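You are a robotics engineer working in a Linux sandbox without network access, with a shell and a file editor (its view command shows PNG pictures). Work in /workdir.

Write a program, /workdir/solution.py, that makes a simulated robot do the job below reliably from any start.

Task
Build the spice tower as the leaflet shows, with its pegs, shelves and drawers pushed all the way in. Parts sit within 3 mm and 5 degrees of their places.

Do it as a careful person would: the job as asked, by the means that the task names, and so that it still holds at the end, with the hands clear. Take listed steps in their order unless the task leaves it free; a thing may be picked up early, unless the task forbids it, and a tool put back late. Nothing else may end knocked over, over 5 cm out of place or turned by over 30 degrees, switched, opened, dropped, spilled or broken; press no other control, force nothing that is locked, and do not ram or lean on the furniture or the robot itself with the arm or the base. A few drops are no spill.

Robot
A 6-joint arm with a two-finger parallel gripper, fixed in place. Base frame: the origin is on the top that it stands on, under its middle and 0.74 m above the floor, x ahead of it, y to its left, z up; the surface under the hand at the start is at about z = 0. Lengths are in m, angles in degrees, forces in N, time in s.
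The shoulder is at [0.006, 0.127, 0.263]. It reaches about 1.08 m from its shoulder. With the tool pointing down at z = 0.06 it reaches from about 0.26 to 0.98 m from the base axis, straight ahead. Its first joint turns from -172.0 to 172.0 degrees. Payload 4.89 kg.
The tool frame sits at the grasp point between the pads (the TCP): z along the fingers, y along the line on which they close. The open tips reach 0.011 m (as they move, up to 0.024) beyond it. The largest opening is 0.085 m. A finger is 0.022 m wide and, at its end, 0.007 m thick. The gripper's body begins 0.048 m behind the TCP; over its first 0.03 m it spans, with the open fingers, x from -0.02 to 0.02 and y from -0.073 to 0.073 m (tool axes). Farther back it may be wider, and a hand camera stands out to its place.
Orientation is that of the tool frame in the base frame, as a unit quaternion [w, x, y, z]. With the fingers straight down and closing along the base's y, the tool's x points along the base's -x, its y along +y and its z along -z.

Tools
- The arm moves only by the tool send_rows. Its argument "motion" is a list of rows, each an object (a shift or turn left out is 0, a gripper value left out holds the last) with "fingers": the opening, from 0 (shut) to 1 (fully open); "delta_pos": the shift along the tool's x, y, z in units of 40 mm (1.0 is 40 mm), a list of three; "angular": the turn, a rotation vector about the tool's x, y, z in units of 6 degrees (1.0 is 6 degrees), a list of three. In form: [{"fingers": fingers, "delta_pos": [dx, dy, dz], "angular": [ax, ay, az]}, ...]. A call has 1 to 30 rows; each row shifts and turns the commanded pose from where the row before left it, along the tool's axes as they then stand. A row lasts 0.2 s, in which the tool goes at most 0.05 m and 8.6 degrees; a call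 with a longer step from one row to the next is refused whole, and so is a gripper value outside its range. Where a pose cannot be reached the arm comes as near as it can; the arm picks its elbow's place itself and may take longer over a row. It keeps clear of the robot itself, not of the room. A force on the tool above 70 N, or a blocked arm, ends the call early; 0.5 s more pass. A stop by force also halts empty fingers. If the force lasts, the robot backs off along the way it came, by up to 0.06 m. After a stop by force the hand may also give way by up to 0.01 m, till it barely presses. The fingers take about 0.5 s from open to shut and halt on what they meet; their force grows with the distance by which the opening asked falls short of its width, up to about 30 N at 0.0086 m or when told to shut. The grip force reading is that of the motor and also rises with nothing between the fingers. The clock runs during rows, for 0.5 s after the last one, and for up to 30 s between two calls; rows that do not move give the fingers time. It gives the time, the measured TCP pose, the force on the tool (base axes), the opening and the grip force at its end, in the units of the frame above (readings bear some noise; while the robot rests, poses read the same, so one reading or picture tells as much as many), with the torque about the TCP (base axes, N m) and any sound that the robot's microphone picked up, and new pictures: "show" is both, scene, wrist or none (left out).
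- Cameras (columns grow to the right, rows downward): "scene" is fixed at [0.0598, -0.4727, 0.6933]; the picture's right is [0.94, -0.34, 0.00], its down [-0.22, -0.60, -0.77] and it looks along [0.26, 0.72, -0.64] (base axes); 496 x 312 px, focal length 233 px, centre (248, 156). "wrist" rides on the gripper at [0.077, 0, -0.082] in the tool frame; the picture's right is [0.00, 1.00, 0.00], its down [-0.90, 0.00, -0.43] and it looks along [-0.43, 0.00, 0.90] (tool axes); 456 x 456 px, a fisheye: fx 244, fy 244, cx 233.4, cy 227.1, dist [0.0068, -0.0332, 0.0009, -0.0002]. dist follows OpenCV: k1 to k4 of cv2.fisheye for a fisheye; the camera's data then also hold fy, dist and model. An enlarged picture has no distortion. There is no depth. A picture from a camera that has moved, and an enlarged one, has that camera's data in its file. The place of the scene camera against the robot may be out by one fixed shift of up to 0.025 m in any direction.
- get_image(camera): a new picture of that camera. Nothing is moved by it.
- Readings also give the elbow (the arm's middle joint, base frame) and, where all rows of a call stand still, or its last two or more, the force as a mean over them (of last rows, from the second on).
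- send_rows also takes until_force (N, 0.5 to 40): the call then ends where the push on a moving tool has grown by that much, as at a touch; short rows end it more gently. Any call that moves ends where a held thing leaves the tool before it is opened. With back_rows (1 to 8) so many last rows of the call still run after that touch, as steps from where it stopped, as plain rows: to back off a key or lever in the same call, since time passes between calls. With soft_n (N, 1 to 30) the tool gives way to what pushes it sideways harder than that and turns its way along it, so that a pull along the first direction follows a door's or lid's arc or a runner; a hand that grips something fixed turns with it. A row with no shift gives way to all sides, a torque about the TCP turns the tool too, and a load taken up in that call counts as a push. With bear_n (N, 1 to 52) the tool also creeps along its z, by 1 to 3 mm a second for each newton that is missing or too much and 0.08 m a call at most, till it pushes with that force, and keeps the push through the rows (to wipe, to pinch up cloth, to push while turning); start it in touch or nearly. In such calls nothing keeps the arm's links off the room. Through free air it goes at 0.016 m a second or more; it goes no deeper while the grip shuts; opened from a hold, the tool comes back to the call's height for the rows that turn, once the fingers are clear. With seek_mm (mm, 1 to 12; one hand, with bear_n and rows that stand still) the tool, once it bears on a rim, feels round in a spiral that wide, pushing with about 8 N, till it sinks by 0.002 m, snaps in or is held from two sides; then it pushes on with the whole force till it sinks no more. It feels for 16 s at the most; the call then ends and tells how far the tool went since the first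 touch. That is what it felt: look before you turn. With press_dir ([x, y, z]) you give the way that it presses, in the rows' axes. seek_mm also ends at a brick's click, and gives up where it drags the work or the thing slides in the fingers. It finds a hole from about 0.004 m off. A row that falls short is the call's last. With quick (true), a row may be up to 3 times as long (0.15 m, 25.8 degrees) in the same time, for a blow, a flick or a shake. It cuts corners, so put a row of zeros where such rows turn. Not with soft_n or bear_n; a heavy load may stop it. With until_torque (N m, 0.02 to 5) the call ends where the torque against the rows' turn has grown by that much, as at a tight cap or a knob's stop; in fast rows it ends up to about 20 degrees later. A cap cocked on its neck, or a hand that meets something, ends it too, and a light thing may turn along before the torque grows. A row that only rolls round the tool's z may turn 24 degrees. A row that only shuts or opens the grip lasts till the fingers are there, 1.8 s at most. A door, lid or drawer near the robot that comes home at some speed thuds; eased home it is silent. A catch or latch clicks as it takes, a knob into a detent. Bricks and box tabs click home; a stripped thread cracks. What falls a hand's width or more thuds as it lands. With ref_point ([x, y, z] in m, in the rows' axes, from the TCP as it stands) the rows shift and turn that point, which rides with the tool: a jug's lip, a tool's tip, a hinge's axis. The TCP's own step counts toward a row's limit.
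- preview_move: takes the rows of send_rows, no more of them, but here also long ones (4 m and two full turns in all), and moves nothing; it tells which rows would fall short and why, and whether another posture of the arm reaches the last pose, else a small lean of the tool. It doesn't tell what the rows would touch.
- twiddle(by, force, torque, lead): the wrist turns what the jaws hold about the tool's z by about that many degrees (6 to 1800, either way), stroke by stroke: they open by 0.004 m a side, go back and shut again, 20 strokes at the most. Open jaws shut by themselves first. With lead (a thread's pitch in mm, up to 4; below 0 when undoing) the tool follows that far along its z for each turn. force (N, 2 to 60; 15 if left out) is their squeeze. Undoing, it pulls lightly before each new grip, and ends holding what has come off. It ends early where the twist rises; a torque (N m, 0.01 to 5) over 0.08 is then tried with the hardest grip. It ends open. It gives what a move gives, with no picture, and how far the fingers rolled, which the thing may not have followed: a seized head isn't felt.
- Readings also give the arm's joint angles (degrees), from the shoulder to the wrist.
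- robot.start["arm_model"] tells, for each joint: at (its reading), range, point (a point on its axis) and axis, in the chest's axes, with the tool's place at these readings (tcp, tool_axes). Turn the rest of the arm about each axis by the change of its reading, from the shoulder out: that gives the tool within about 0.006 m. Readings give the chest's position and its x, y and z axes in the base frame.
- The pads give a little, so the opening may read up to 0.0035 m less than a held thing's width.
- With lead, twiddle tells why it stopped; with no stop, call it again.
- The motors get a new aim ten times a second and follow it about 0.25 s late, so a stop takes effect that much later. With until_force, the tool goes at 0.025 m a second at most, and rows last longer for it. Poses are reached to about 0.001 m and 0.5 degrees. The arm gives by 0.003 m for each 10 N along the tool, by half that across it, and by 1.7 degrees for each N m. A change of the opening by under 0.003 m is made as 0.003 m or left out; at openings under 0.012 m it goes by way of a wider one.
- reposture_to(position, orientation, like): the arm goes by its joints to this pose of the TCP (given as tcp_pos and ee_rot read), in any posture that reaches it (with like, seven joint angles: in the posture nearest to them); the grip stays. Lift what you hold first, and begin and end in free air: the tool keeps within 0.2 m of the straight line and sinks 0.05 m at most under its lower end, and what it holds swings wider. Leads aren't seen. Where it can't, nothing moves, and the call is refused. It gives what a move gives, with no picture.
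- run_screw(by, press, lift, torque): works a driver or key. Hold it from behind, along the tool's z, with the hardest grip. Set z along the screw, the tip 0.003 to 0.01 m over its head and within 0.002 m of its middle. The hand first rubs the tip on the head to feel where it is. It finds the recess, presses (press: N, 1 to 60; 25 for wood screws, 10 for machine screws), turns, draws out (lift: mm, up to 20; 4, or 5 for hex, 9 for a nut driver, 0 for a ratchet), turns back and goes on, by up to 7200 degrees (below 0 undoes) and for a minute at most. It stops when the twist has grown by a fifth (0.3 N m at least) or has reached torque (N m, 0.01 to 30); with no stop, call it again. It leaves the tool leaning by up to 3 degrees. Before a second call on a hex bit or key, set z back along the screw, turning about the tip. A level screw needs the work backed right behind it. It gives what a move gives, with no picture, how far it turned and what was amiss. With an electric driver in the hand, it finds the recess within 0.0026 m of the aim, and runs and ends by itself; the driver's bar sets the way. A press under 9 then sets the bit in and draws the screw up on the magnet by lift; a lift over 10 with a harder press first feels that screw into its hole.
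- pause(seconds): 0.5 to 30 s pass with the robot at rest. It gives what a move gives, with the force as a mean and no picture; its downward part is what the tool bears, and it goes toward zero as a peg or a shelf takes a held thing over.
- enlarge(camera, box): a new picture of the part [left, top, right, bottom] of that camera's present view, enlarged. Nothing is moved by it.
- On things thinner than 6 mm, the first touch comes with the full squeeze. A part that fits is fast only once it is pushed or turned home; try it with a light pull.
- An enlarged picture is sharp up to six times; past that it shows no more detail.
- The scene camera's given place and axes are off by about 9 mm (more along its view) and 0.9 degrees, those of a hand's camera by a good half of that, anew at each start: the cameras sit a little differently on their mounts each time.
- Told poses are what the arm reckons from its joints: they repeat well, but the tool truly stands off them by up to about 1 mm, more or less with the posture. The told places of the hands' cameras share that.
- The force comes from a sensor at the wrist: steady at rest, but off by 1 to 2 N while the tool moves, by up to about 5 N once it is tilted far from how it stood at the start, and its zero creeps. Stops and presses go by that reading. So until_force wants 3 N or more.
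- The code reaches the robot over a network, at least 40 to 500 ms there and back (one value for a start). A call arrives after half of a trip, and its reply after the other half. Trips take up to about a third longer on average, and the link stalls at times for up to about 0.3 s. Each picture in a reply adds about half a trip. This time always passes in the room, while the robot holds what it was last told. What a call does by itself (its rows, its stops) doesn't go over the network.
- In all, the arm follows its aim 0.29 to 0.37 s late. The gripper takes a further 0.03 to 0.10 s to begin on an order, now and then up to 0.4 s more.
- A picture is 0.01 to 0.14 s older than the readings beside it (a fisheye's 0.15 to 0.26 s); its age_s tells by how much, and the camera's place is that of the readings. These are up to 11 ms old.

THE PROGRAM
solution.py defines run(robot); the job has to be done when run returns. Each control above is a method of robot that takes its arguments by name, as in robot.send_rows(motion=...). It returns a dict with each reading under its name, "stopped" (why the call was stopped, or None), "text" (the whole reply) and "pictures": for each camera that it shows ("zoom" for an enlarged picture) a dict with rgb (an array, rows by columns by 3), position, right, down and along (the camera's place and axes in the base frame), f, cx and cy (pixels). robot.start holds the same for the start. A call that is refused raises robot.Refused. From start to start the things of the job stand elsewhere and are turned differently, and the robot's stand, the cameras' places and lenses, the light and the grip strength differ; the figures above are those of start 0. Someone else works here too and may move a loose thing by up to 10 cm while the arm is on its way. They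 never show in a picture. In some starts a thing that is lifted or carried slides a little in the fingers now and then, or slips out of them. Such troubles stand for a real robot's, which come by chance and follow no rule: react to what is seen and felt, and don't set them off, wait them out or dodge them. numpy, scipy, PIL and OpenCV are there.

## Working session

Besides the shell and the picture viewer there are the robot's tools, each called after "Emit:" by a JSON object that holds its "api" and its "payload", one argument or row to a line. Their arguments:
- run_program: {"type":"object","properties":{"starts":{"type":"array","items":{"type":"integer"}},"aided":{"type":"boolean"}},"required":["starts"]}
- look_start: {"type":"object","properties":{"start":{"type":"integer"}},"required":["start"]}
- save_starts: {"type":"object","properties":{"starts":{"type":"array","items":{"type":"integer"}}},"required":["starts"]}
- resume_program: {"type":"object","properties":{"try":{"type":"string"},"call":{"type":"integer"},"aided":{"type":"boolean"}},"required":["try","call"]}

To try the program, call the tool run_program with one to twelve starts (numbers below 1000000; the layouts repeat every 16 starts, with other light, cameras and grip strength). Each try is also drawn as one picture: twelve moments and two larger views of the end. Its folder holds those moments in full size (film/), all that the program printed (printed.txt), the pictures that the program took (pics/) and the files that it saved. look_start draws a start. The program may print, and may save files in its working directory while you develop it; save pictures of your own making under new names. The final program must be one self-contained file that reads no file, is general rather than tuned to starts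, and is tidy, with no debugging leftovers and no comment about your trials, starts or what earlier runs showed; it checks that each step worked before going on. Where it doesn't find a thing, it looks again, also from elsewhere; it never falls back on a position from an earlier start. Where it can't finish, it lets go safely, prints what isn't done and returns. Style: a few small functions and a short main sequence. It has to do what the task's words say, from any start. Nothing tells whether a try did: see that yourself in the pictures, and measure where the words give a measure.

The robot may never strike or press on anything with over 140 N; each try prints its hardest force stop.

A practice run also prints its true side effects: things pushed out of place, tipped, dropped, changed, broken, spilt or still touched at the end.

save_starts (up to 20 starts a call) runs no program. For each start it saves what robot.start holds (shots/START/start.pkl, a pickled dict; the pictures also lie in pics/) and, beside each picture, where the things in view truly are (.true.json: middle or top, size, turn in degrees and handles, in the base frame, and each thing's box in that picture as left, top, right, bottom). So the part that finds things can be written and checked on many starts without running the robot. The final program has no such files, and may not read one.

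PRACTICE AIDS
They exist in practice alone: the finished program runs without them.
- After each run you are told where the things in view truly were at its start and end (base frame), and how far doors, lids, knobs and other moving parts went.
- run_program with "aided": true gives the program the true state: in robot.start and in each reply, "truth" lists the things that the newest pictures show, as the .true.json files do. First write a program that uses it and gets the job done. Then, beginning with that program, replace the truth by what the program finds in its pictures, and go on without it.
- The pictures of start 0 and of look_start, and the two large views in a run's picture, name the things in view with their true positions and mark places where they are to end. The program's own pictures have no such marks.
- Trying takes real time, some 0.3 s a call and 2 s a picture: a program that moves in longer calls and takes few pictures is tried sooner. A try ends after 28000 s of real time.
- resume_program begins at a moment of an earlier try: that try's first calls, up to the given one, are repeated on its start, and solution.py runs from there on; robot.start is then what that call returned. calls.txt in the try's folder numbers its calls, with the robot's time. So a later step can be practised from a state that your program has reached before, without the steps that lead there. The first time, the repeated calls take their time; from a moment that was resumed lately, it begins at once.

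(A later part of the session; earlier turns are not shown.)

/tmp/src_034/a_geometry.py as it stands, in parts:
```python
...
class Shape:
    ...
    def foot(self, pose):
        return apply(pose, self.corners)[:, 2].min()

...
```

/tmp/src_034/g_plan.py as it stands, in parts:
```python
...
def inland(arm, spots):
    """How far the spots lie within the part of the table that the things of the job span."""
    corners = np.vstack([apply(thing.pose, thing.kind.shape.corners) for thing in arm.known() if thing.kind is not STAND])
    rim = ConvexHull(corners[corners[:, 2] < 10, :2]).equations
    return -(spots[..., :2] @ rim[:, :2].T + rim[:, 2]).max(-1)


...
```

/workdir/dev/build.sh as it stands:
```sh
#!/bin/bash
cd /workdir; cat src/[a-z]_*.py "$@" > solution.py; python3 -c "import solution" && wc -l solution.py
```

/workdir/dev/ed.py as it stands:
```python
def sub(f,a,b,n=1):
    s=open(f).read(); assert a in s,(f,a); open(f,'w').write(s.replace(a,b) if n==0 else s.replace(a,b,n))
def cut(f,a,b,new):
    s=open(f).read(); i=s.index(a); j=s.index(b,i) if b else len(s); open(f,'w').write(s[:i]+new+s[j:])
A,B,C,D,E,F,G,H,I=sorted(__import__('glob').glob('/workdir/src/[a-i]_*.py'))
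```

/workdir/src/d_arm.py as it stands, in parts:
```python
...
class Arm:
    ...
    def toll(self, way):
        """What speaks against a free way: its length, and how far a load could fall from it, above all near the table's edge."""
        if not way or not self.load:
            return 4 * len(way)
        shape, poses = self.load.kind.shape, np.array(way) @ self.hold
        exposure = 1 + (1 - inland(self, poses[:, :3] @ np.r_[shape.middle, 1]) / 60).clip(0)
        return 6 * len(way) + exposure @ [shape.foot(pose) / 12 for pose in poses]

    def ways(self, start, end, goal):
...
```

```bash
cd /workdir; cat src/g_plan.py src/h_handling.py
```

```text
# ---------------------------------------------------------------- choosing grips and places

STEEPEST = -0.35    # things are taken up and laid down with the tool pointing down by at least this much


def room(arm, thing, stations, slack=0):
    """The least clearance over tool poses and openings; it gives up at the first that has none."""
    gap = np.inf
    for pose, width in stations:
        gap = min(gap, -np.inf if joints_for(pose, slack) is None else arm.clearance(pose, width, ignore=thing))
        if gap <= 0:
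            break
    return gap


def lifting(thing, pose, grip):
    """The poses through which a thing is lifted. If it swivels in the grip, it is first reared up on its far end."""
    shape, poses = thing.kind.shape, [pose]
    if grip.swivels:
        pads, axis = (pose @ grip.pose)[:3, 3], unit(np.cross(pose[:3, 2], (0, 0, 1)))
        poses = [shape.set_on(swung(pose, pads, axis * angle), shape.foot(pose) + angle / 20)
                 for angle in np.linspace(0, max(tilt(pose) - 20, 0), 16)]
    return poses + [shift(z=25) @ poses[-1]]


def room_to_take(arm, thing, pose, grip):
    """The clearance for taking the thing up, or laying it down, at this pose."""
    tool = pose @ grip.pose
    if tool[2, 2] > STEEPEST or room(arm, thing, [(tool, grip.opening)]) <= 0:
        return -np.inf
    poses = lifting(thing, pose, grip)
    return room(arm, thing, [(tool @ shift(z=-back), grip.opening) for back in (0, 30, 60)]
                + [(lifted @ grip.pose, grip.width) for lifted in poses[:-1:3] + poses[-1:]])


def short_of(kind, seat, left):
    """The pose of a part that has so far left to go to its seat."""
    return seat @ shift(*-left * unit(np.array(kind.entry, float)))


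def room_to_fit(arm, thing, seat, grip, run_up=40, slack=0):
    """The clearance for putting the thing into its seat, and how much is then left to push."""
    kind, length, seat = thing.kind, norm(thing.kind.entry), shift(z=thing.kind.lift) @ seat
    for left in np.linspace(0.65, 1, 4) * kind.pushed if kind.pushed else [0]:
        tool = short_of(kind, seat, left) @ grip.pose
        gap = room(arm, thing, [(tool @ shift(z=-back), grip.opening) for back in (0, 30, 60)]
                   + [(short_of(kind, seat, far) @ grip.pose, grip.width) for far in (left, length, length + run_up)], slack)
        if gap > 0:
            break
    return gap, left


def choose_push(arm, thing, seat):
    """A way to push the part into its seat for which the hand has room, if there is one."""
    for push in thing.kind.pushes:
        if room(arm, thing, [(short_of(thing.kind, seat, far) @ push.pose, push.width) for far in (4, 70)]) > 0:
            return push


def obstacles(arm, thing, height):
    """The shapes and poses of what a thing at this height has to keep off; above a board, only its rack counts."""
    return [(RACKS[other.name] if other.name in BOARDS and height > 4 else other.kind.shape, other.pose)
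            for other in arm.known(thing) if other.name not in BOARDS or height < 19] \
        + [(FORECOURT, other.pose) for other in arm.things if other.kind is BASE and thing.name.endswith('drawer')]


def free_space(arm, thing, pose):
    """How far the thing, at this pose, is from all others."""
    own = thing.kind.shape
    return min(min(shape.distance(apply(inv(place) @ pose, own.points)).min(),
                   norm(outside(apply(inv(pose) @ place, shape.points), own.low, own.high), axis=1).min())
               for shape, place in obstacles(arm, thing, own.foot(pose)))


def fitting_grips(arm, thing, seat):
    """The grips with which the thing can be put into its seat; those that take a stretched arm come last."""
    start = short_of(thing.kind, seat, norm(thing.kind.entry) + 40)
    return sorted((grip for grip in thing.kind.grips if grip.final and room_to_fit(arm, thing, seat, grip)[0] > 0),
                  key=lambda grip: joints_for(start @ grip.pose, LEEWAY)[2] < 36)


def taking_grips(arm, thing, pose, candidates):
    return (grip for grip in candidates if room_to_take(arm, thing, pose, grip) > 0)


def untried(thing, pose, candidates):
    """Those of the grips that have not come to nothing twice on the thing at this pose."""
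    here = [grip for grip, place in thing.tries if norm(between(place, pose)) < 8]
    return [grip for grip in candidates if here.count(grip) < 2]


def choose_part(arm, loose, seat):
    """Which of these like parts to take for the seat, the grips that fit there, and one that takes it as it lies."""
    fitting = fitting_grips(arm, loose[0], seat)
    for thing in loose:
        for grip in taking_grips(arm, thing, thing.pose, untried(thing, thing.pose, fitting)):
            return thing, fitting, grip
    return loose[0], fitting, None


def inland(arm, spots):
    """How far the spots lie within the part of the table that the things of the job span."""
    corners = np.vstack([apply(thing.pose, thing.kind.shape.corners) for thing in arm.known() if thing.kind is not STAND])
    rim = ConvexHull(corners[corners[:, 2] < 10, :2]).equations
    return -(spots[..., :2] @ rim[:, :2].T + rim[:, 2]).max(-1)


def spare_spots(arm, thing):
    """Roomy spots on the boards and on the table between the things of the job, near to the thing if possible."""
    boards = [other.pose for other in arm.things if other.name in BOARDS]
    spots = np.vstack([apply(board, box(tuple(range(-400, 401, 25)), tuple(range(-300, 301, 25)), (0,))) for board in boards])
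    spots = spots[inland(arm, spots) > 45]
    spots[:, 2] = 8 * np.any([(abs(apply(inv(board), spots)[:, :2]) < 92).all(1) for board in boards], axis=0)
    merits = -norm(spots - thing.middle, axis=1) / 25
    for height in (0, 8):
        level = spots[:, 2] == height
        gaps = [shape.distance(apply(inv(place), spots[level] + (0, 0, 5))) for shape, place in obstacles(arm, thing, height)]
        merits[level] += np.min(gaps, axis=0).clip(max=thing.kind.shape.radius + 45)
    for _ in range(8):
        spot = spots[merits.argmax()]
        merits[norm(spots - spot, axis=1) < 70] = -np.inf
        yield spot


def spare_poses(arm, thing):
    """Poses in which the thing could be laid, at the spare spots or about where it is; roomy and near ones first."""
    shape = thing.kind.shape
    spots = [*spare_spots(arm, thing), (*thing.middle[:2], shape.foot(thing.pose))]
    stands = [shift(*spot) @ turn(z=yaw) for spot in spots for yaw in range(0, 360, 30)]
    poses = [stand @ lying(shape, lie, 0) for lie in thing.kind.lies[:4] for stand in stands]
    if thing.kind is SIDE:
        board = next(other.pose for other in arm.things if other.name == 'panel board')
        poses = [board @ shift(x, y) @ turn(z=yaw + way) @ lying(shape, lie, 24) for lie in SIDE.lies[2:4] for way in BOTH
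                 for x, y in ((-10, 66), (-30, 80), (10, 80)) for yaw in (0, 15, -15, 30, -30, 45, -45)] + poses
    spaces = [(min(free_space(arm, thing, pose), 40), norm(apply(pose, shape.middle) - thing.middle), pose) for pose in poses]
    return [pose for space, _, pose in sorted(spaces, key=lambda entry: entry[1] / 12 - entry[0]) if space > 4]


def lettings_go(arm, thing, poses, candidates):
    """Grips, each with a pose in which it can let the thing go so that it settles in one of these poses."""
    shape = thing.kind.shape
    for (lift, *tilts), grip in itertools.product(thing.kind.drops, candidates):
        swing = swung(shift(), shape.middle, grip.pose[:3, :2] @ tilts)
        for pose in poses:
            if (pose @ swing @ grip.pose)[2, 2] < STEEPEST:
                tilted = shape.set_on(pose @ swing, shape.foot(pose) + lift)
                if hand_shape(round(grip.width)).foot(tilted @ grip.pose) > shape.foot(pose) + 1 \
                        and room_to_take(arm, thing, tilted, grip) > 0.7:
                    yield grip, tilted


def takers(arm, thing):
    """All grips that take the thing as it lies, the most upright first."""
    firm = untried(thing, thing.pose, [grip for grip in thing.kind.grips if not grip.swivels])
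    return sorted(taking_grips(arm, thing, thing.pose, firm), key=lambda grip: round((thing.pose @ grip.pose)[2, 2], 1))


def regrip_plan(arm, thing, candidates, fitting):
    """One of the grips and a pose to let the part go in, on the shortest way to a fitting grip; None if there is none."""
    poses, useful = spare_poses(arm, thing), fitting
    for _ in range(3 if candidates else 0):
        goals = [pose for pose in poses if any(taking_grips(arm, thing, shift(z=-0.7) @ pose, untried(thing, pose, useful)))]
        for plan in lettings_go(arm, thing, goals, candidates):
            return plan
        useful = [grip for grip in thing.kind.grips if any(lettings_go(arm, thing, goals, [grip]))]


def shove_merit(arm, thing, way):
    """How good a push by this shift would be: the thing should stay clear of the others and become easy to take."""
    gaps = [free_space(arm, thing, shift(*way * share + (0, 0, 1)) @ thing.pose) for share in (0.25, 0.5, 0.75, 1)]
    merit = 2 * min(inland(arm, thing.middle + way), 20) + RANDOM.normal(0, 5)
    if min(gaps) < 0.5:
        return merit + 5 * np.minimum(gaps, 2).sum() - norm(way) - 50
    return merit + min(gaps[-1], 40) + 50 * any(taking_grips(arm, thing, shift(*way) @ thing.pose, thing.kind.grips[::3]))


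def shove_plan(arm, thing):
    """Where the shut fingers begin and end a push that takes the thing into the open; None if they have no room."""
    shape, hand = thing.kind.shape, hand_shape(0)
    ways = [turn(z=yaw)[:3, 0] * far for yaw in range(0, 360, 15) for far in (25, 60)]
    for way in sorted(ways, key=lambda way: -shove_merit(arm, thing, way))[:24]:
        frame = shift(*thing.middle) @ turn(z=np.degrees(np.arctan2(way[1], way[0])))
        outline = apply(inv(frame) @ thing.pose, shape.points)
        outline = outline[abs(outline[:, 1]) < 12]
        rear = outline[outline[:, 0] < outline[:, 0].min() + 8]
        for height, cant, lean, roll in itertools.product((rear[:, 2].min() + 2, rear[:, 2].max() - 3), (0, 25, -25, 45, -45),
                                                          (0, -25, 25, -45), (90, -90, 0, 180)):
            posture = turn(x=cant) @ turn(y=lean) @ turn(z=roll) @ DOWN @ shift(z=-fingertips(0))
            tools = [frame @ hand.set_on(shift(rear[:, 0].min() + far) @ posture, height) for far in np.linspace(-16, norm(way) - 8, 4)]
            if room(arm, None, [(tools[0] @ shift(z=-back), 0) for back in (0, 30, 60)]) > 0 \
                    and room(arm, thing, [(tool, 0) for tool in (*tools, tools[-1] @ shift(z=-60))]) > 0:
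                return tools[0], tools[-1]


def staged(arm, things):
    """A stand-in for the arm that has to keep clear of these things."""
    stage = copy(arm)
    stage.things = things
    return stage


def rehearse(arm, site):
    """Whether the arm has room to fit every part, with the tower at this site."""
    stage = staged(arm, [replace(thing, pose=site if thing.kind is BASE else thing.pose) for thing in arm.things])
    left = list(stage.things)
    for name, kind, place in PLAN:
        thing, fitting, grip = choose_part(stage, [thing for thing in left if thing.name == name], site @ place)
        racked = kind is SIDE and abs(thing.pose[2, 1]) > 0.9
        if not fitting or (racked and not grip) or (kind.pushed and not choose_push(stage, thing, site @ place)):
            return False
        left.remove(thing)
        thing.pose = site @ place
    return True


def workable(arm, site, slack):
    """Whether the tower can be built at this site, even if it stands a little off."""
    return all(rehearse(arm, site @ step(np.multiply(slack, (x, y, 0, 0, 0, z))))
               for x, y, z in ((0, 0, 0), (2, 2, 1), (-2, 2, -1), (2, -2, -1), (-2, -2, 1)))


def choose_site(arm, base):
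    """A grip for the base and a site between the boards at which the tower can be built."""
    first, second = (thing.pose[:3, 3] for thing in arm.things if thing.name in BOARDS)
    gap = shift(*(first + second)[:2] / 2) @ turn(z=np.degrees(np.arctan2(*(second - first)[1::-1])))
    for yaw, x, y in sorted(itertools.product(range(-180, 180, 20), (0, -30, 30), (-20, 20, -60, 60)),
                            key=lambda site: abs(site[0]) + abs(site[1]) + abs(site[2]) / 2):
        site = gap @ shift(x, y) @ turn(z=yaw - 90)
        if free_space(arm, base, site) > 15 and workable(arm, site, 5):
            for grip in taking_grips(arm, base, site, taking_grips(arm, base, base.pose, BASE.grips)):
                return grip, site
    raise Setback('there is no site at which the arm can build the tower')


def hinders(arm, leaflet, pose):
    """Whether the leaflet, at this pose, is in the way of the arm's shoulder while the hand is over the boards."""
    stage = staged(arm, [replace(thing, pose=pose) if thing is leaflet else thing for thing in arm.things])
    spots = [apply(thing.pose, spot) for thing in arm.things if thing.name in BOARDS for spot in box(70, 100, (400,))]
    tools = [shift(*spot) @ turn(z=np.degrees(np.arctan2(spot[1], spot[0]))) @ DOWN for spot in spots]
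    return any(stage.clearance(tool) < 0 for tool in tools if arm.clearance(tool, ignore=leaflet) > 0)


# ---------------------------------------------------------------- handling

def let_go(arm, opening):
    if arm.load:
        arm.release()
    arm.fingers(opening)
    arm.slide(arm.aim @ shift(z=-60), 70)


def take(arm, eyes, thing, grip):
    """Closes the fingers on the thing and lifts it clear."""
    thing.tries.append((grip, thing.pose))
    arm.fingers(grip.opening)
    arm.travel(thing.pose @ grip.pose @ shift(z=-60))
    eyes.confirm(thing)
    arm.slide(thing.pose @ grip.pose @ shift(z=-40))
    try:
        if ease(arm, [thing.pose @ grip.pose], speed=25) > 2:
            arm.mistrust(thing.middle, 130)
            raise Setback(f'the fingers met something on their way to the {thing.name}')
        eyes.confirm(thing)
        arm.fingers(0)
        if abs(arm.width - grip.width) > 3.5:
            raise Setback(f'the fingers missed the {thing.name}')
    except Setback:
        let_go(arm, grip.opening)
        thing.lost = True
        raise
    arm.load, arm.grip, arm.hold = thing, grip, inv(grip.pose)
    if not arm.slide([pose @ grip.pose for pose in lifting(thing, arm.aim @ arm.hold, grip)[1:]], 50) or not eyes.measure_hold():
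        raise Setback(f'the {thing.name} did not come up as it should')


def lay_down(arm, eyes, pose):
    """Sets the held thing down at the pose, feeling for the surface."""
    *lowering, above = lifting(arm.load, pose, arm.grip)
    arm.travel(above @ inv(arm.hold))
    eyes.measure_hold()
    arm.slide([shift(z=12) @ lowered @ inv(arm.hold) for lowered in lowering[::-1]], 50)
    ease(arm, [shift(z=height) @ pose @ inv(arm.hold) for height in (2, 0.5, -1)], 2.5)
    let_go(arm, arm.grip.opening)


def shove(arm, start, end):
    """Pushes what lies between these poses along with the shut fingers, gently."""
    arm.fingers(0)
    arm.travel(start @ shift(z=-60))
    arm.slide(start @ shift(z=-30))
    if ease(arm, [start], speed=25) < 2:
        arm.slide(end, 25, until_force=6)
    arm.slide(arm.aim @ shift(z=-60), 70)


def ease(arm, poses, limit=4, speed=15):
    """Goes through the poses, feeling at each, till a force over the limit resists. Gives the way that is left."""
    calm, way = arm.force, unit(poses[-1][:3, 3] - arm.aim[:3, 3])
    for pose in poses:
        if not arm.slide(pose, speed, rest=4, until_force=max(6, limit + 2)) or (calm - arm.force) @ way > limit:
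            break
    return (poses[-1] - arm.pose)[:3, 3] @ way


def approach(arm, eyes, tower, pose):
    """Takes the tool to a pose against the tower, and measures the tower from there or else from elsewhere."""
    arm.travel(tower.base.pose @ pose)
    if not eyes.measure_tower(tower):
        eyes.find_tower(tower)
        if not tower.parts and not workable(arm, tower.base.pose, 2):
            tower.base.lost = True
            raise Setback('the base has been moved')
        arm.travel(tower.base.pose @ pose)


def insert(arm, eyes, tower, place):
    """Lines the held part up with its seat by sight, and eases it in as far as the fingers have room."""
    thing, kind, length = arm.load, arm.load.kind, norm(arm.load.kind.entry)
    closing = arm.grip.pose[:3, 1]
    unsure = unit(np.cross(kind.entry, closing)) if kind.entry[2] else np.array([0, 0, -1])

    def tool(far, aside=(0, 0, 0)):
        return tower.base.pose @ short_of(kind, place, far) @ shift(*aside) @ shift(z=kind.lift) @ inv(arm.hold)

    def measure_hold():
        if not eyes.measure_hold():
            raise Setback(f'the {thing.name} does not sit right in the fingers')

    def entered(left, aside):
        """A peg that rubs takes the loose top along with next to no force, so it is drawn back by what the top has moved."""
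        if kind is PEG:
            left += eyes.measure_sway(tower, place)
            arm.slide(tool(left, aside), 10)
        return left < length - 4.5

    approach(arm, eyes, tower, inv(tower.base.pose) @ tool(length + 40))
    start = arm.aim
    measure_hold()
    try:
        for aside in ((0, 0, 0), 1.3 * unsure, -1.3 * unsure, closing, -closing):
            arm.slide(tool(length + 9, aside), 40, rest=4)
            measure_hold()
            eyes.measure_tower(tower, spreads=(1, 2))
            gap, left = room_to_fit(arm, thing, tower.base.pose @ place, replace(arm.grip, pose=inv(arm.hold)), run_up=3, slack=4)
            if gap < -1:
                raise Setback(f'the hand has no room to put the {thing.name} in')
            arm.slide(tool(length + 3, aside), 30, rest=4)
            stations = [length - 1, length - 4, *np.linspace(length - 8, left, int(length - left) // 12 + 2)]
            if ease(arm, [tool(far, aside) for far in stations], 8 if kind.entry[2] else 1.2) < 2.5 and entered(left, aside):
                let_go(arm, arm.grip.opening)
                return tower.add(thing)
        raise Setback(f'the {thing.name} does not go in')
    except Setback:
        arm.slide([tool(length + 9), start], 30)
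        raise


def shortfall(tower, thing, place):
    """How far the part still has to go into its place."""
    return -between(place, tower.parts[thing])[:3] @ unit(np.array(thing.kind.entry, float))


def push_home(arm, eyes, tower, thing, place):
    """Pushes a peg, a shelf or a drawer in with the fingertips."""
    push, short = choose_push(arm, thing, tower.base.pose @ place), max(shortfall(tower, thing, place), 0)
    if not push:
        raise Setback(f'the hand has no room to push the {thing.name}')

    def tool(far):
        return short_of(thing.kind, tower.base.pose @ place, far) @ push.pose

    arm.fingers(push.opening)
    approach(arm, eyes, tower, inv(tower.base.pose) @ tool(70))
    arm.slide(tool(short + 16), 50, rest=4)
    left = ease(arm, [tool(far) for far in [*np.linspace(short, 0, int(short) // 10 + 2), -1.2, -2.4]], 1.5) - 2.4
    thing.pose = short_of(thing.kind, tower.base.pose @ place, max(left, 0))
    tower.add(thing)
    arm.slide(tool(left + 7), 8, rest=0)
    arm.slide(tool(70), 70)
```

```bash
cd /workdir; cat src/i_job.py; cat dev/t41.py; cat dev/x_log.py
```

```text
# ---------------------------------------------------------------- the job

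class Job:
    """The steps of the job. Each may be begun again after a setback."""

    def __init__(self, robot):
        self.arm = Arm(robot)
        self.eyes = Eyes(self.arm)
        self.tower = self.leaflet = self.leaflet_home = None
        self.fitted = {}    # the part that was put in at each step of the plan

    def persist(self, action, *arguments, patience=12):
        """Begins the action again after each setback, as long as the patience lasts."""
        while patience > 0:
            try:
                self.arm.recover()
                if self.arm.load:
                    self.put_back()
                return action(*arguments)
            except (Setback, self.arm.robot.Refused) as setback:
                print(f'Setback: {setback}.')
                patience -= getattr(setback, 'gravity', 1)
        raise Setback('the step is given up')

    def put_back(self):
        """Lays the load down where it was taken, or else where the hand can."""
        arm, thing = self.arm, self.arm.load
        grip = replace(arm.grip, pose=inv(arm.hold))
        poses = (pose for pose in [thing.pose, *spare_poses(arm, thing)] if room_to_take(arm, thing, pose, grip) > -0.5)
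        lay_down(arm, self.eyes, next(poses, thing.pose))
        thing.lost = True

    def discover(self, name, kind, pictures, centre, reach):
        matches = recognise(kind, pictures, centre, reach, self.arm.things)
        if not matches or matches[0][0] < LIKELY:
            raise Setback(f'the {name} is not to be seen')
        self.arm.things.append(Thing(name, kind, matches[0][1]))
        return self.arm.things[-1]

    def survey(self):
        """Finds the base, the leaflet and the boards from high up, and with them how the camera sits."""
        arm, eyes = self.arm, self.eyes
        del arm.things[1:]
        arm.slide(shift(z=470 - arm.aim[2, 3]) @ arm.aim, 200)
        sweep, over = [], []
        for azimuth in np.array([15, -15, -45]) + RANDOM.uniform(-5, 5):
            arm.travel(turn(z=azimuth) @ shift(620, 0, 470) @ DOWN)
            sweep.append(eyes.picture())
        calibrate_on_table(eyes.camera, sweep)
        calibrate_on_pads(eyes.camera, sweep)
        base = self.discover('base', BASE, sweep, (450, -100), 750)
        azimuth = max(np.degrees(np.arctan2(base.middle[1], base.middle[0])), -52)
        for roll in np.array([-105, 0, 105]) + RANDOM.uniform(-10, 10):
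            arm.travel(turn(z=azimuth) @ shift(min(norm(base.middle[:2]), 680), 0, 470) @ turn(z=roll) @ DOWN)
            over.append(eyes.picture())
        self.leaflet = self.discover('leaflet', LEAFLET, over, base.middle, 520)
        for name, kind in PACKED_BOARDS.items():
            board = self.discover(name, kind, over, base.middle, 520)
            board.pose = levelled(board.pose)
        self.tower = Tower(base)
        self.calibrate()

    def calibrate(self):
        base = self.tower.base
        pictures = self.eyes.views(base.middle, 100, 250, 4, (35, 22, 48))
        base.pose, misfit = calibrate_on_base(self.eyes.camera, pictures, base.pose)
        if len(pictures) < 2 or misfit > 4:
            raise Setback('the pictures of the base do not agree')

    def move_leaflet(self, pose):
        arm, leaflet = self.arm, self.leaflet
        grip = next(taking_grips(arm, leaflet, pose, taking_grips(arm, leaflet, leaflet.pose, LEAFLET.grips)), None)
        if grip is None:
            raise Setback('there is no way to take the leaflet')
        take(arm, self.eyes, leaflet, grip)
        if self.leaflet_home is None:
            self.leaflet_home = levelled(leaflet.pose)
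        lay_down(arm, self.eyes, pose)

    def clear_leaflet(self):
        """Stands the leaflet a little aside if the arm's shoulder would touch it."""
        if self.leaflet.lost:
            self.eyes.find(self.leaflet)
        pose = levelled(self.leaflet.pose)
        if hinders(self.arm, self.leaflet, pose):
            places = (pose @ shift(way * (far + 30)) for far in range(60, 220, 20) for way in (1, -1)
                      if not hinders(self.arm, self.leaflet, pose @ shift(way * far, 20)))
            self.move_leaflet(next(places, pose))
            self.calibrate()

    def return_leaflet(self):
        for _ in range(3 * (self.leaflet_home is not None)):
            self.eyes.find(self.leaflet)
            if norm(between(self.leaflet_home, self.leaflet.pose)) < 20:
                return
            self.move_leaflet(self.leaflet_home)

    def find_parts(self, board):
        """Finds the parts that came on a board."""
        arm, eyes = self.arm, self.eyes
        pictures = eyes.wide_views(board.middle)
        board.pose = levelled(fit(board.kind.shape, board.pose, np.diag([25, 25, 0.3, 0.01, 0.01, 2]), pictures).pose)
        arm.things = [thing for thing in arm.things if thing.name not in dict(ON_BOARD[board.name])]
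        for name, spot in ON_BOARD[board.name]:
            part = Thing(name, next(kind for other, kind, _ in PLAN if other == name), board.pose, lost=True)
            places = [apply(board.pose, spot)] if spot else eyes.leads(part, board.middle, pictures)
            if not any(eyes.spot(part, place) for place in places):
                eyes.find(part)
            arm.things.append(part)
        board.kind = BOARDS[board.name]

    def set_base(self):
        """Leaves the base where the tower can be built, moving it there if need be."""
        arm, eyes, base = self.arm, self.eyes, self.tower.base
        for _ in range(3):
            eyes.find(base)
            eyes.find_front(base)
            eyes.confirm(base)
            if workable(arm, base.pose, 3):
                return
            grip, site = choose_site(arm, base)
            take(arm, eyes, base, grip)
            lay_down(arm, eyes, site)
        raise Setback('the base does not stand where the tower can be built')

    def lay_anew(self, thing, fitting, stage):
        """Moves or turns a part so that it comes nearer to being taken for fitting. False if there is no way."""
        plan = regrip_plan(stage, thing, takers(self.arm, thing), fitting)
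        if plan:
            take(self.arm, self.eyes, thing, plan[0])
            lay_down(self.arm, self.eyes, plan[1])
            thing.lost = True
        return bool(plan)

    def push_out(self, thing):
        """Pushes a part that cannot be taken into the open. False if there is no way."""
        plan, thing.lost = shove_plan(self.arm, thing), True
        if plan:
            shove(self.arm, *plan)
            self.arm.mistrust(thing.middle + (plan[1] - plan[0])[:3, 3], thing.kind.shape.radius)
        return bool(plan)

    def clear_forecourt(self, but):
        """Lays the loose drawers elsewhere that are in the way in front of the tower."""
        for thing in self.arm.known(but, *self.tower.parts):
            if thing.name.endswith('drawer') and collide(FORECOURT, self.tower.base.pose, thing.kind.shape, thing.pose):
                if not self.lay_anew(thing, thing.kind.grips, self.arm):
                    self.push_out(thing)

    def find_lost(self):
        if any(thing.lost for thing in (self.tower.base, *self.tower.parts)):
            if self.tower.parts:
                self.eyes.find_tower(self.tower)
            else:
                self.set_base()
        for thing in self.arm.things:
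            if thing.lost:
                self.eyes.find(thing)

    def lay_out(self):
        """Readies the small parts while the tower is not yet in the hand's way."""
        arm, site = self.arm, self.tower.base.pose
        stage = staged(arm, arm.things + [Thing('tower', assembly(3), site)])
        for thing in arm.things * 3:
            self.find_lost()
            fitting = [grip for name, _, place in PLAN[3:] if name == thing.name for grip in fitting_grips(stage, thing, site @ place)]
            if fitting and not any(taking_grips(stage, thing, thing.pose, fitting if thing.kind is PEG else thing.kind.grips)):
                self.lay_anew(thing, fitting, stage)

    def fetch(self, name, place):
        """Takes a part of that name in a grip with which it can be fitted, laying it anew if need be."""
        arm, eyes = self.arm, self.eyes
        loose = [thing for thing in arm.things if thing.name == name and thing not in self.tower.parts]
        for _ in range(5):
            self.find_lost()
            thing, fitting, grip = choose_part(arm, loose, self.tower.base.pose @ place)
            if grip:
                take(arm, eyes, thing, grip)
                return thing
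            if not fitting:
                self.clear_forecourt(thing)
            elif not any(self.lay_anew(thing, fitting, arm) for thing in loose) and not any(map(self.push_out, loose)):
                break
        raise Setback(f'the {name} cannot be taken the right way')

    def fit_part(self, number):
        """Does one step of the plan, and sees that the part is home."""
        arm, eyes, tower = self.arm, self.eyes, self.tower
        name, kind, place = PLAN[number]
        self.find_lost()
        if self.fitted.get(number) not in tower.parts:
            self.fitted[number] = self.fetch(name, place)
            insert(arm, eyes, tower, place)
            if kind.pushed:
                push_home(arm, eyes, tower, self.fitted[number], place)
        thing = self.fitted[number]
        for allowed in (1.2, 1.6, 2.2):
            eyes.inspect(tower, thing)
            if shortfall(tower, thing, place) < (2.5 if kind.entry[2] else allowed):
                tower.done = max(tower.done, number + 1)
                return
            if kind.pushed:
                push_home(arm, eyes, tower, thing, place)
        raise Setback(f'the {name} is not all the way in')

    def withdraw(self):
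        """Takes the hand clear; what it still holds is first set down right below."""
        arm = self.arm
        arm.recover()
        if arm.load:
            ease(arm, [shift(z=-arm.load.kind.shape.foot(arm.aim @ arm.hold)) @ arm.aim], speed=25)
            let_go(arm, arm.grip.opening)
        arm.travel(raised(arm.aim, 420))


def run(robot):
    job = Job(robot)
    try:
        job.persist(job.survey)
        job.persist(job.clear_leaflet)
        for board in [thing for thing in job.arm.things if thing.name in BOARDS]:
            job.persist(job.find_parts, board)
        job.persist(job.set_base)
        job.persist(job.lay_out)
        for number in range(len(PLAN)):
            job.persist(job.fit_part, number)
        for number in (9, 8, 7, 4, 3):
            job.persist(job.fit_part, number)
        print('The tower is built.')
    except Setback:
        print('Not done:', ', '.join(name for name, _, _ in PLAN[job.tower.done if job.tower else 0:]) or 'the last check')
    with suppress(Setback):
        job.persist(job.return_leaflet, patience=6)
    with suppress(Setback):
        job.withdraw()
"t41.py runs... : the laden routes of logged runs, replanned: rows, load heights, least inland; plan views to view/a.png"
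exec(open('/workdir/dev/lib.py').read())
ALLK={**KINDS,'stand':STAND}
def carries(run):
    L=pickle.load(open(f'/workdir/runs/{run}/log.pkl','rb')); l=int(run.split('start')[1])%16
    for a,b in zip(L,L[1:]):
        if not a['load'] or a['load']!=b['load'] or norm(between(a['aim'],b['aim']))<90: continue
        arm=Arm(Fake(l)); arm.things=[Thing(n,ALLK[n],p,lo) for n,p,lo in b['things']]; arm.aim=a['aim']; arm.reply=dict(arm.reply,grip_width=b['w']/1000)
        arm.load=min((t for t in arm.things if t.name==a['load']),key=lambda t:norm(t.pose[:3,3]-(a['T']@a['hold'])[:3,3])); arm.hold=b['hold']
        arm.grip=min(arm.load.kind.grips,key=lambda g:norm(between(g.pose,inv(arm.hold))))
        yield arm,b['aim']
if __name__=='__main__':
  ims=[]; ALL=[]
  for run in sys.argv[1:]:
    out=[]; im=None; paths=[]
    for arm,goal in carries(run):
        t0=time.process_time(); w=arm.way_to(goal); dt=time.process_time()-t0
        if not w: out.append(arm.load.name[:2]+':none'); continue
        sh=arm.load.kind.shape; z=np.array([sh.foot(p@arm.hold) for p in w]); m=np.array([apply(p@arm.hold,sh.middle) for p in w])
        ends=[(p,arm.clearance(p,laden=True)) for p in (arm.aim,goal)]
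        out.append(f"{arm.load.name[:2]}{len(w)}:{z.mean():.0f}/{z.max():.0f},{inland(arm,m).min():.0f}"+(f"r{arm.risk(w,ends):.0f}" if arm.risk(w,ends)>60 else '')+(f'({dt:.0f}s)' if dt>3 else ''))
        ALL.append((arm.load.name.split()[-1],len(w),z.mean(),z.max(),dt)); paths.append((m,z))
    print(run[4:],*out,flush=True)
    c=[t for t in arm.things if t.kind is BASE][0].middle; im=plan_view(arm.things,c,half=450,px=450)
    for m,z in paths:
        for p,h in zip(m,z): cv2.circle(im,tuple(np.int32((p[:2]-c[:2])*(1,-1)*.5+225)),2,(int(min(h,255)),0,int(255-min(h,255))),-1)
    cv2.putText(im,run,(4,14),0,.5,(255,0,255),1); ims.append(im)
  for n in sorted({a[0] for a in ALL}): print(n,np.mean([a[1:] for a in ALL if a[0]==n],axis=0))
  tile(ims,3)


import pickle, sys, time, builtins
np.set_printoptions(precision=1,suppress=True,linewidth=200)
LOG=[]; TXT=[]; TAG=['']; SPY=[None]
NAMES={'spice tower base':'base','grooved side':'side','tower top':'top','locking peg':'peg','sliding shelf':'shelf','green spice drawer':'green drawer','yellow spice drawer':'yellow drawer','blue spice drawer':'blue drawer','spice tower leaflet':'leaflet','tower drawer board':'drawer board','tower panel board':'panel board'}
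def note(*a):
    s=SPY[0]; TXT.append(f"[{s.n} p{len(LOG)-1} t{s.last['time']:.0f}] "+' '.join(f'{x:.2f}' if isinstance(x,(float,np.floating)) else str(x) for x in a))
def print(*a): note('##',*a); builtins.print(f'[{SPY[0].n}]',*a)
class Spy:
    "records pictures (and truth, when aided)"
    def __init__(s,robot): s.r=robot; s.start=robot.start; s.Refused=robot.Refused; s.last=robot.start; s.truth=robot.start.get('truth'); s.arm=None; s.n=0
    def __getattr__(s,n):
        def call(**k):
            r=getattr(s.r,n)(**k); s.n+=1
            if 'tcp_pos' in r:
                s.last=r
                if r['stopped'] or r.get('sound'): note('   stop',(r['stopped'] or '')[:60],r.get('sound'))
                for l in r['text'].split('\n'):
                    if 'leant' in l or 'out of reach' in l: note('## text',l[:150])
                if 'until_force' in k and TAG[0]=='ease': EASE.append(r)
            if n in('get_image','enlarge'):
                s.truth=r.get('truth'); a=s.arm; pic=dict(list(r['pictures'].values())[0]); pic['rgb']=cv2.imencode('.png',pic['rgb'])[1]
                LOG.append(dict(tag=TAG[0],pic=pic,T=a.pose,aim=a.aim,w=a.width,truth=s.truth,load=a.load and a.load.name,hold=a.hold,things=[(t.name,t.pose,t.lost) for t in a.things],time=s.last['time'],lens=JOB[0].eyes.camera.lens,done=JOB[0].tower and JOB[0].tower.done))
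            return r
        return call
JOB=[None]; EASE=[]; FITS=[]; RATES=[]
def vs(name,kind,pose):
    c=[t for t in SPY[0].truth or [] if NAMES.get(t['name'])==name]
    if not c: return '(no truth)'
    m=apply(pose,kind.shape.middle); t=min(c,key=lambda t:norm(np.array(t['centre'])*1000-m))
    return f"err{m-np.array(t['centre'])*1000} tilt {np.degrees(np.arccos(np.clip(pose[2,2],-1,1))):.1f}/{t['tilt']}"
def wrap(owner,name,after,before=None):
    f=owner[name] if isinstance(owner,dict) else getattr(owner,name)
    def g(*a,**k):
        old=TAG[0]; TAG[0]=name; pre=before(*a) if before else None; n=len(FITS); r='EXC'
        try: r=f(*a,**k); return r
        finally:
            TAG[0]=old
            try: after(r,pre,FITS[n:],*a)
            except Exception as e: note('logfail',name,repr(e))
    if isinstance(owner,dict): owner[name]=g
    else: setattr(owner,name,g)
_fit=fit
def fit(*a): m=_fit(*a); FITS.append(round(100*float(m.support))+round(m.seen,2)); return m
_recognise=recognise
def recognise(*a): r=_recognise(*a); RATES.append([round(float(x),2) for x,_ in r[:1]]); return r
G=globals()
wrap(Eyes,'spot',lambda r,p,F,e,t,pl,*a:note(' spot',t.name,r,RATES[-1],pl.round(),vs(t.name,t.kind,t.pose) if r else ''))
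wrap(Eyes,'find_front',lambda r,p,F,e,t:note(' front',heading(t.pose),[u['yaw'] for u in SPY[0].truth or [] if NAMES.get(u['name'])=='base']))
wrap(Eyes,'confirm',lambda r,p,F,e,t:note(' confirm',t.name,F,between(p,t.pose),vs(t.name,t.kind,t.pose)),lambda e,t:t.pose)
wrap(Eyes,'measure_hold',lambda r,p,F,e:note(' hold',F,between(shift(),e.arm.hold@e.arm.grip.pose),vs(e.arm.load.name,e.arm.load.kind,e.arm.pose@e.arm.hold)))
wrap(Eyes,'measure_tower',lambda r,p,F,e,t,*a:note(' tower',F,between(p,t.base.pose),vs('base',BASE,t.base.pose)),lambda e,t,*a:t.base.pose)
wrap(Eyes,'find_tower',lambda r,p,F,e,t:note('## find_tower',between(p,t.base.pose)),lambda e,t:t.base.pose)
wrap(Eyes,'inspect',lambda r,p,F,e,t,u:note(' inspect',u.name,F[-2:],u in t.parts and between(PLAN[[k for k,v in JOB[0].fitted.items() if v is u][0]][2],t.parts[u]),vs(u.name,u.kind,u.pose)))
wrap(G,'ease',lambda r,p,F,arm,poses,*a:note(' ease',r,'off',between(arm.aim,arm.pose),'F',*[(np.array(x['contact_force'])-p[1])@arm.aim[:3,:3] for x in EASE[p[0]:]]),lambda arm,*a:(len(EASE),arm.force))
for n in ('take',): wrap(G,n,lambda *a:None,lambda arm,e,t,g:note('take',t.name,t.kind.grips.index(g)))
for n in ('lay_down','insert','push_home'): wrap(G,n,lambda r,p,F,arm,*a:note(' done w',arm.width),lambda *a,n=n:note(n))
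wrap(Job,'discover',lambda r,p,F,j,n,k,*a:note(' discover',n,RATES[-1],r!='EXC' and vs(n,k,r.pose)))
wrap(G,'calibrate_on_base',lambda r,p,F,c,P,b:note(' calib',len(P),r[1],between(shift(),c.lens@inv(LENS@turn(z=90))),vs('base',BASE,r[0])))
wrap(G,'calibrate_on_pads',lambda r,p,F,c,P:note(' pads',F,np.array(c.gains)*100,between(shift(),c.lens@inv(LENS@turn(z=90)))))
wrap(Job,'fit_part',lambda *a:None,lambda j,n:note('STEP',n,PLAN[n][0],'cpu',time.process_time()))
import io,base64
ALLKINDS=[BASE,SIDE,TOP,PEG,SHELF,LEAFLET,STAND,*DRAWERS.values(),*BOARDS.values(),*PACKED_BOARDS.values()]
def snapshot(j):
    T=j.arm.things; ix=lambda t:T.index(t) if t in T else None
    return dict(things=[(t.name,ALLKINDS.index(t.kind),t.pose,t.lost) for t in T],base=ix(j.tower.base),parts=[(ix(t),p) for t,p in j.tower.parts.items()],
        fitted={n:ix(t) for n,t in j.fitted.items()},done=j.tower.done,leaflet=ix(j.leaflet),home=j.leaflet_home,lens=j.eyes.camera.lens,gains=j.eyes.camera.gains,aim=j.arm.aim)
def restore(j,d):
    T=j.arm.things=[Thing(n,ALLKINDS[k],p,l) for n,k,p,l in d['things']]; j.tower=Tower(T[d['base']]); j.tower.parts={T[i]:p for i,p in d['parts']}
    j.tower.done=d['done']; j.fitted={n:T[i] for n,i in d['fitted'].items()}; j.leaflet=T[d['leaflet']]; j.leaflet_home=d['home']; j.eyes.camera.lens=d['lens']; j.eyes.camera.sigmas=ARM_SIGMAS; j.eyes.camera.gains=d.get('gains',(1,1,1)); j.arm.aim=d['aim']
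SNAPS=[]; COUNT=[0]; STATE=[None]
_persist=Job.persist
def persist(j,action,*a,**k):
    COUNT[0]+=1
    if STATE[0] and COUNT[0]<STATE[0][1]: return
    if j.tower and not j.arm.load: SNAPS.append((SPY[0].n,COUNT[0],action.__name__+str([getattr(x,'name',x) for x in a]),snapshot(j)))
    return _persist(j,action,*a,**k)
Job.persist=persist
_init=Job.__init__
def init(s,robot):
    if STATE[0]:
        robot.n=STATE[0][0]+1; robot.last=robot.start=robot.r.send_rows(motion=[{}],show='wrist'); robot.truth=robot.start.get('truth')
    _init(s,robot); JOB[0]=s; robot.arm=s.arm
    if STATE[0]: restore(s,STATE[0][3])
Job.__init__=init
_run=run
def run(robot):
    SPY[0]=Spy(robot)
    try: _run(SPY[0])
    except Exception as e:
        import traceback; note(traceback.format_exc()); builtins.print(traceback.format_exc(limit=-2))
    note('END cpu',time.process_time()); pickle.dump(LOG,open('log.pkl','wb')); pickle.dump(SNAPS,open('snaps.pkl','wb')); open('log.txt','w').write('\n'.join(TXT)+'\n')
```

```bash
cd /workdir; cat > /tmp/e1.py <<'EOF'
exec(open('dev/ed.py').read())
sub(D,"""        exposure = 1 + (1 - inland(self, poses[:, :3] @ np.r_[shape.middle, 1]) / 60).clip(0)
        return 6 * len(way) + exposure @ [shape.foot(pose) / 12 for pose in poses]
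""","""        margins = inland(self, poses[:, :3] @ np.r_[shape.middle, 1])
        falls = (1 + (1 - margins / 60).clip(0)) @ [shape.foot(pose) for pose in poses]
        return 6 * len(way) + falls / 12 + norm((margins + 10).clip(max=0)) ** 2 / 15
""")
EOF
python3 /tmp/e1.py; dev/build.sh; (timeout 200 python3 dev/t41.py 034_start83 034_start75 034_start87 034_start84 > /tmp/t41.txt 2>&1 &) ; timeout 200 python3 dev/t10.py 0 10 3 11 2>&1 | cut -c1-300 | tail -20; sleep 5; cat /tmp/t41.txt
```

```text
1922 solution.py
L0 3 e-pe43 e-ye16 si:G0 si:G2 to:G0 pe:G0 pe:G0 sh:G1 sh:G1 gr:r2G1 ye:G1 bl:G1 60
L170 11 si:G0 si:G6 to:G12 pe:G0 pe:G1 sh:G0 sh:r3G2 gr:G1 ye:r2G0 bl:G1 39
start83 pe20:111/139,124 ye17:76/85,-29 si26:104/151,133 si17:80/123,120 to17:204/266,21(5s) pe57:128/202,14(6s)
start75 le7:33/39,-134 si16:78/117,117 si35:83/88,-54r89(4s) to33:125/266,49r209(4s) pe32:133/204,82(4s) pe49:210/222,-22(4s) sh26:233/300,69 sh40:78/81,185(6s) sh41:121/133,72r304(4s) gr25:202/274,70r152(3s) ye31:85/99,50r408(8s) le8:38/44,-132
start87 le5:29/33,-144 ba19:56/60,142 pe29:81/85,116(3s) si19:116/185,160 si36:121/136,108r200 to23:137/266,39 pe16:133/201,26 pe11:117/200,33r159 le5:34/37,-144
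```

```bash
cd /workdir; cat src/f_eyes.py
```

```text
# ---------------------------------------------------------------- looking

ALL_ROUND = range(0, 360, 20)
SURE, LIKELY = 0.32, 0.2     # the ratings of a thing that is found from close by, and from far off
PLAIN, FAINT = 0.16, 0.11    # the support for a thing that is measured, or just there


class Eyes:
    """Takes the wrist camera to things, finds them and measures them."""

    def __init__(self, arm):
        data = arm.reply['pictures']['wrist']
        told = shift(*np.multiply(data['position'], 1000))
        told[:3, :3] = Rotation.from_matrix(np.c_[data['right'], data['down'], data['along']]).as_matrix()
        self.arm, self.camera = arm, Camera(inv(arm.pose) @ told, SWIVEL_SIGMAS)
        self.first = Picture(data, self.camera, arm.pose, arm.width)

    def picture(self, points=None):
        """The whole view, or the part of it that has these points, enlarged."""
        arm, size = self.arm, len(self.first.tones)
        if points is None:
            data = arm.robot.get_image(camera='wrist')['pictures']['wrist']
        else:
            pixels = self.first.pixels(apply(self.first.tool @ inv(arm.pose), points)).clip(0, size)
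            distance = norm(apply(inv(arm.pose @ LENS), points), axis=1).mean()
            half = min(max(np.ptp(pixels, axis=0).max() / 2 + 10, 50 * self.first.focal / distance), 160)
            middle = ((pixels.min(0) + pixels.max(0)) / 2).clip(half, size - half)
            data = arm.robot.enlarge(camera='wrist', box=[int(v) for v in np.r_[middle - half, middle + half]])['pictures']['zoom']
        return Picture(data, self.camera, arm.pose, arm.width)

    def around(self, *but):
        """The things in known places, the load among them."""
        arm = self.arm
        return arm.known(*but) + ([] if arm.load in (None, *but) else [replace(arm.load, pose=arm.pose @ arm.hold)])

    def go_to_see(self, target, distance, slants, yaws, earlier, room):
        """Takes the camera to the nearest free place with a new view of the target. False if there is none."""
        arm, now = self.arm, joints_for(self.arm.aim, 30)
        options = []
        for (rank, slant), yaw in itertools.product(enumerate(slants), yaws):
            lens = shift(*target) @ turn(z=yaw) @ turn(y=-slant) @ DOWN @ shift(z=-distance) @ turn(y=-12)
            joints = joints_for(lens @ inv(LENS))
            fresh = all(unit(lens[:3, 3] - target) @ unit(picture.eye - target) < 0.86 for picture in earlier)
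            if joints is not None and fresh:
                options.append((abs(joints - now).max() + 70 * rank, lens))
        for _, lens in sorted(options, key=lambda option: option[0]):
            hidden = any(shape.hides(apply(inv(pose), [target]), apply(inv(pose), lens[:3, 3]), 3)[0]
                         for shape, pose in scenery(arm.known()) if not encloses(shape, pose, target))
            tool = lens @ inv(LENS)
            if not hidden and arm.clearance(tool, laden=True) > room and (way := arm.way_to(tool)):
                arm.go(way)
                return True
        return False

    def views(self, target, radius, distance, count=2, slants=(25, 12, 40, 55), yaws=ALL_ROUND):
        """Pictures of all within the radius of the target, from different sides."""
        pictures = []
        while len(pictures) < count and any(self.go_to_see(target, distance + more, slants, yaws, pictures, room)
                                            for room in ([15] if pictures else [15, 2]) for more in (0, 80, 160)):
            across = np.array([self.arm.pose[:3, 1], np.cross(self.arm.pose[:3, 1], unit(target - apply(self.arm.pose, LENS[:3, 3])))])
            pictures.append(self.picture(target + radius * np.vstack([across, -across])))
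        return pictures

    def wide_views(self, spot):
        return self.views(spot * [1, 1, 0], 215, 380, slants=(12, 25, 40))

    def leads(self, thing, spot, pictures):
        """The likeliest places for the thing in wide views of the spot."""
        matches = recognise(thing.kind, pictures, spot, 200, self.around()) if pictures else []
        return [apply(pose, thing.kind.shape.middle) for _, pose in apart(thing.kind.shape, matches)[:3]]

    def spot(self, thing, place, reach=45, askew=False):
        """Looks for a lost thing from close by. True if it lies within reach of this place."""
        radius = thing.kind.shape.radius
        yaws = heading(thing.pose) + 90 + np.arange(-60, 61, 20) if thing.kind is LEAFLET else ALL_ROUND
        pictures = self.views(place, radius + reach, radius + 170, yaws=yaws)
        matches = recognise(thing.kind, pictures, place, reach, self.around(), askew) if pictures else []
        if matches and matches[0][0] > SURE:
            shape, pose = thing.kind.shape, settled(thing.kind, matches[0][1])
            floor = min(thing.kind.floors[:2], key=lambda height: abs(height - shape.foot(pose)))
            thing.pose, thing.lost = shape.set_on(pose, max(shape.foot(pose), floor - 0.5)), False
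            for other in self.arm.known(thing):
                other.lost = other.name not in BOARDS and other.kind is not STAND and collide(shape, thing.pose, other.kind.shape, other.pose)
        return not thing.lost

    def find(self, thing):
        """Measures the thing where it was last; if it is gone, searches around there and then all over the work."""
        last = thing.middle.clip(max=(np.inf, np.inf, thing.kind.shape.radius / 2))
        thing.lost = True
        if self.spot(thing, last, 65):
            return
        for spot in [last] + [other.middle for other in self.arm.things if other.kind in (BASE, *BOARDS.values())]:
            if any(self.spot(thing, place) for place in self.leads(thing, spot, self.wide_views(spot))):
                return
        for base in [other for other in self.arm.known() if other.kind is BASE]:
            if any(self.spot(thing, apply(base.pose @ turn(z=yaw), (85, 0, 10)), 75) for yaw in range(0, 360, 90)):
                return
        around = [last] + [last + 105 * turn(z=yaw)[:3, 0] for yaw in range(0, 360, 60)]
        if thing.name not in ('leaflet', 'tower') and any(self.spot(thing, place, 65, askew=True) for place in around):
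            return
        self.arm.mistrust(last, 250)
        raise Setback(f'the {thing.name} is nowhere to be seen', 3)

    def find_front(self, base):
        """Turns the base's frame so that the label is at its front."""
        faces, reds = [base.pose, base.pose @ turn(z=180)], []
        for face in faces:
            yaws = heading(face) + 90 + np.array([0, -25, 25])
            pictures = self.views(apply(face, [0, -57, 13]), 70, 230, 1, (55, 42, 30), yaws)
            middle, ends = ([(picture.colours(apply(face, box(xs, (-58,), (8, 13, 18)))) @ HUES)[:, 2].mean() for picture in pictures]
                            for xs in (tuple(range(-22, 23, 4)), (-50, -42, -34, 34, 42, 50)))
            reds.append(middle[0] - ends[0] if pictures else -0.06)
        if abs(reds[0] - reds[1]) < 0.03:
            raise Setback('the label of the base cannot be made out')
        base.pose = levelled(faces[np.argmin(reds)])

    def confirm(self, thing):
        """Checks from where the hand stands that the thing has not been moved, and measures it anew."""
        shape = thing.kind.shape
        picture = self.picture(apply(thing.pose, shape.corners))
        doubt = doubt_at_rest(shape, thing.pose, 1.5, 1.5, 0.7, 0.7, 0.7, 1.5)
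        match = fit(shape, thing.pose, doubt, [picture], scenery(self.around(thing)))
        if match.seen and match.support < FAINT:
            thing.lost = True
            raise Setback(f'the {thing.name} is not where it was')
        thing.pose = match.pose

    def measure_hold(self):
        """Measures how the load sits in the fingers; it may have slid down or swivelled. False if it cannot be made out."""
        arm, shape = self.arm, self.arm.load.kind.shape
        picture = self.picture(apply(arm.pose @ arm.hold, shape.corners))
        pads = inv(arm.hold) @ shift(z=fingertips(arm.width) - 8)
        down = np.r_[pads[:3, :3] @ (arm.pose[2, :3] * (1, 0, 1)), 0, 0, 0]
        loose = min(shape.radius / 60, 1)    # small things have no leverage to turn in the fingers
        doubts = [doubt_about(pads, play, 0.5, play, *loose ** 2 * np.array([cocked, swivel, cocked]) + 0.1) + np.outer(down, down) * slide ** 2
                  for play, slide, swivel, cocked in ((0.6, 0, 1.5, 0.8), (0.6, 8, 1, 0.8), (1, 0, 3, 3), (1, 0, 7, 1), (4, 6, 9, 2))]
        guesses = [arm.pose @ arm.hold @ pads @ turn(y=angle) @ inv(pads) for angle in (range(-45, 46, 15) if arm.grip.swivels else [0])]
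        match = max((fit_plainest(shape, guess, doubts, [picture], scenery(self.around(arm.load))) for guess in guesses),
                    key=lambda match: match.support)
        seen = match.support > arm.load.kind.distinct
        if seen:
            arm.hold = inv(arm.pose) @ match.pose
        return seen

    def measure_tower(self, tower, picture=None, spreads=(1, 5)):
        """Measures where the tower stands, as seen from where the hand is now. False if it cannot be made out."""
        shape, guess = assembly(tower.done).shape, levelled(tower.base.pose)
        picture = picture or self.picture(apply(guess, shape.corners))
        others = scenery(self.around(tower.base, *list(tower.parts)[:tower.done]))
        doubts = [np.diag(np.square([spread, spread, 0.3, 0.1, 0.1, spread / 2]))
                  + doubt_about(inv(guess) @ picture.tool, *ARM_SIGMAS) for spread in spreads]
        match = fit_plainest(shape, guess, doubts, [picture], others)
        if match.support > PLAIN:
            tower.stand_at(match.pose)
        return match.support > PLAIN

    def measure_sway(self, tower, place):
        """Measures how far the tower's top is pushed over along the x of this place."""
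        top = next(thing for thing in tower.parts if thing.kind is TOP)
        upright = tower.base.pose @ place @ shift(-place[:3, 0] @ place[:3, 3], 0, -10)
        doubt = np.diag(np.square([5, 0.7, 0.5, 0.3, 0.3, 0.5]))
        match = fit(TOP.shape, upright @ shift(4), doubt, [self.picture(apply(upright, TOP.shape.corners))], scenery(self.around(top)))
        return max(between(upright, match.pose)[0], 0)

    def find_tower(self, tower):
        """Finds the tower as a whole; it may have been pushed about."""
        was, members = tower.base.pose, (tower.base, *tower.parts)
        whole = Thing('tower', assembly(tower.done), was)
        for member in members:
            member.lost = True
        self.find(whole)
        for member in members:
            member.lost = False
        tower.stand_at(min((levelled(whole.pose @ turn(z=yaw)) for yaw in BOTH), key=lambda pose: norm(between(was, pose)[3:])))

    def inspect(self, tower, thing):
        """Measures how a part sits in the tower."""
        kind, way = thing.kind, unit(np.array(thing.kind.entry, float))
        if way[1]:
            yaws = heading(tower.base.pose) + 90 + np.arange(-40, 41, 20)
            pictures = self.views(apply(thing.pose, kind.shape.middle * (0, 0, 1) - 50 * way), 110, 270, 2, (55, 45, 65, 35), yaws)
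        else:
            pictures = self.views(thing.middle, 110, 270)
        if not pictures:
            raise Setback(f'there is no view of the {thing.name}')
        stands = []
        for picture in pictures:
            if not self.measure_tower(tower, picture):
                tower.base.lost = True
                raise Setback('the tower is not where it was')
            stands.append(tower.base.pose)
        for picture, stand in zip(pictures, stands):
            picture.tool = tower.base.pose @ inv(stand) @ picture.tool
        doubts = [np.diag(np.square([*0.7 + spread * abs(way), 1, 1, 1])) for spread in (2, 8)]
        match = fit_plainest(kind.shape, thing.pose, doubts, pictures, scenery(self.around(thing)))
        if match.support < PLAIN:
            del tower.parts[thing]
            thing.lost = True
            raise Setback(f'the {thing.name} is not in its place')
        thing.pose = match.pose
        tower.add(thing)
```

```bash
cd /workdir; sed -i "s|^wrap(Eyes,'find_tower'|wrap(Eyes,'measure_sway',lambda r,p,F,*a:note(' sway',r,F))\nwrap(Eyes,'find_tower'|" dev/x_log.py; dev/build.sh dev/x_log.py; python3 -m py_compile solution.py; cp -r src /tmp/src_037
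```

```text
2016 solution.py
```

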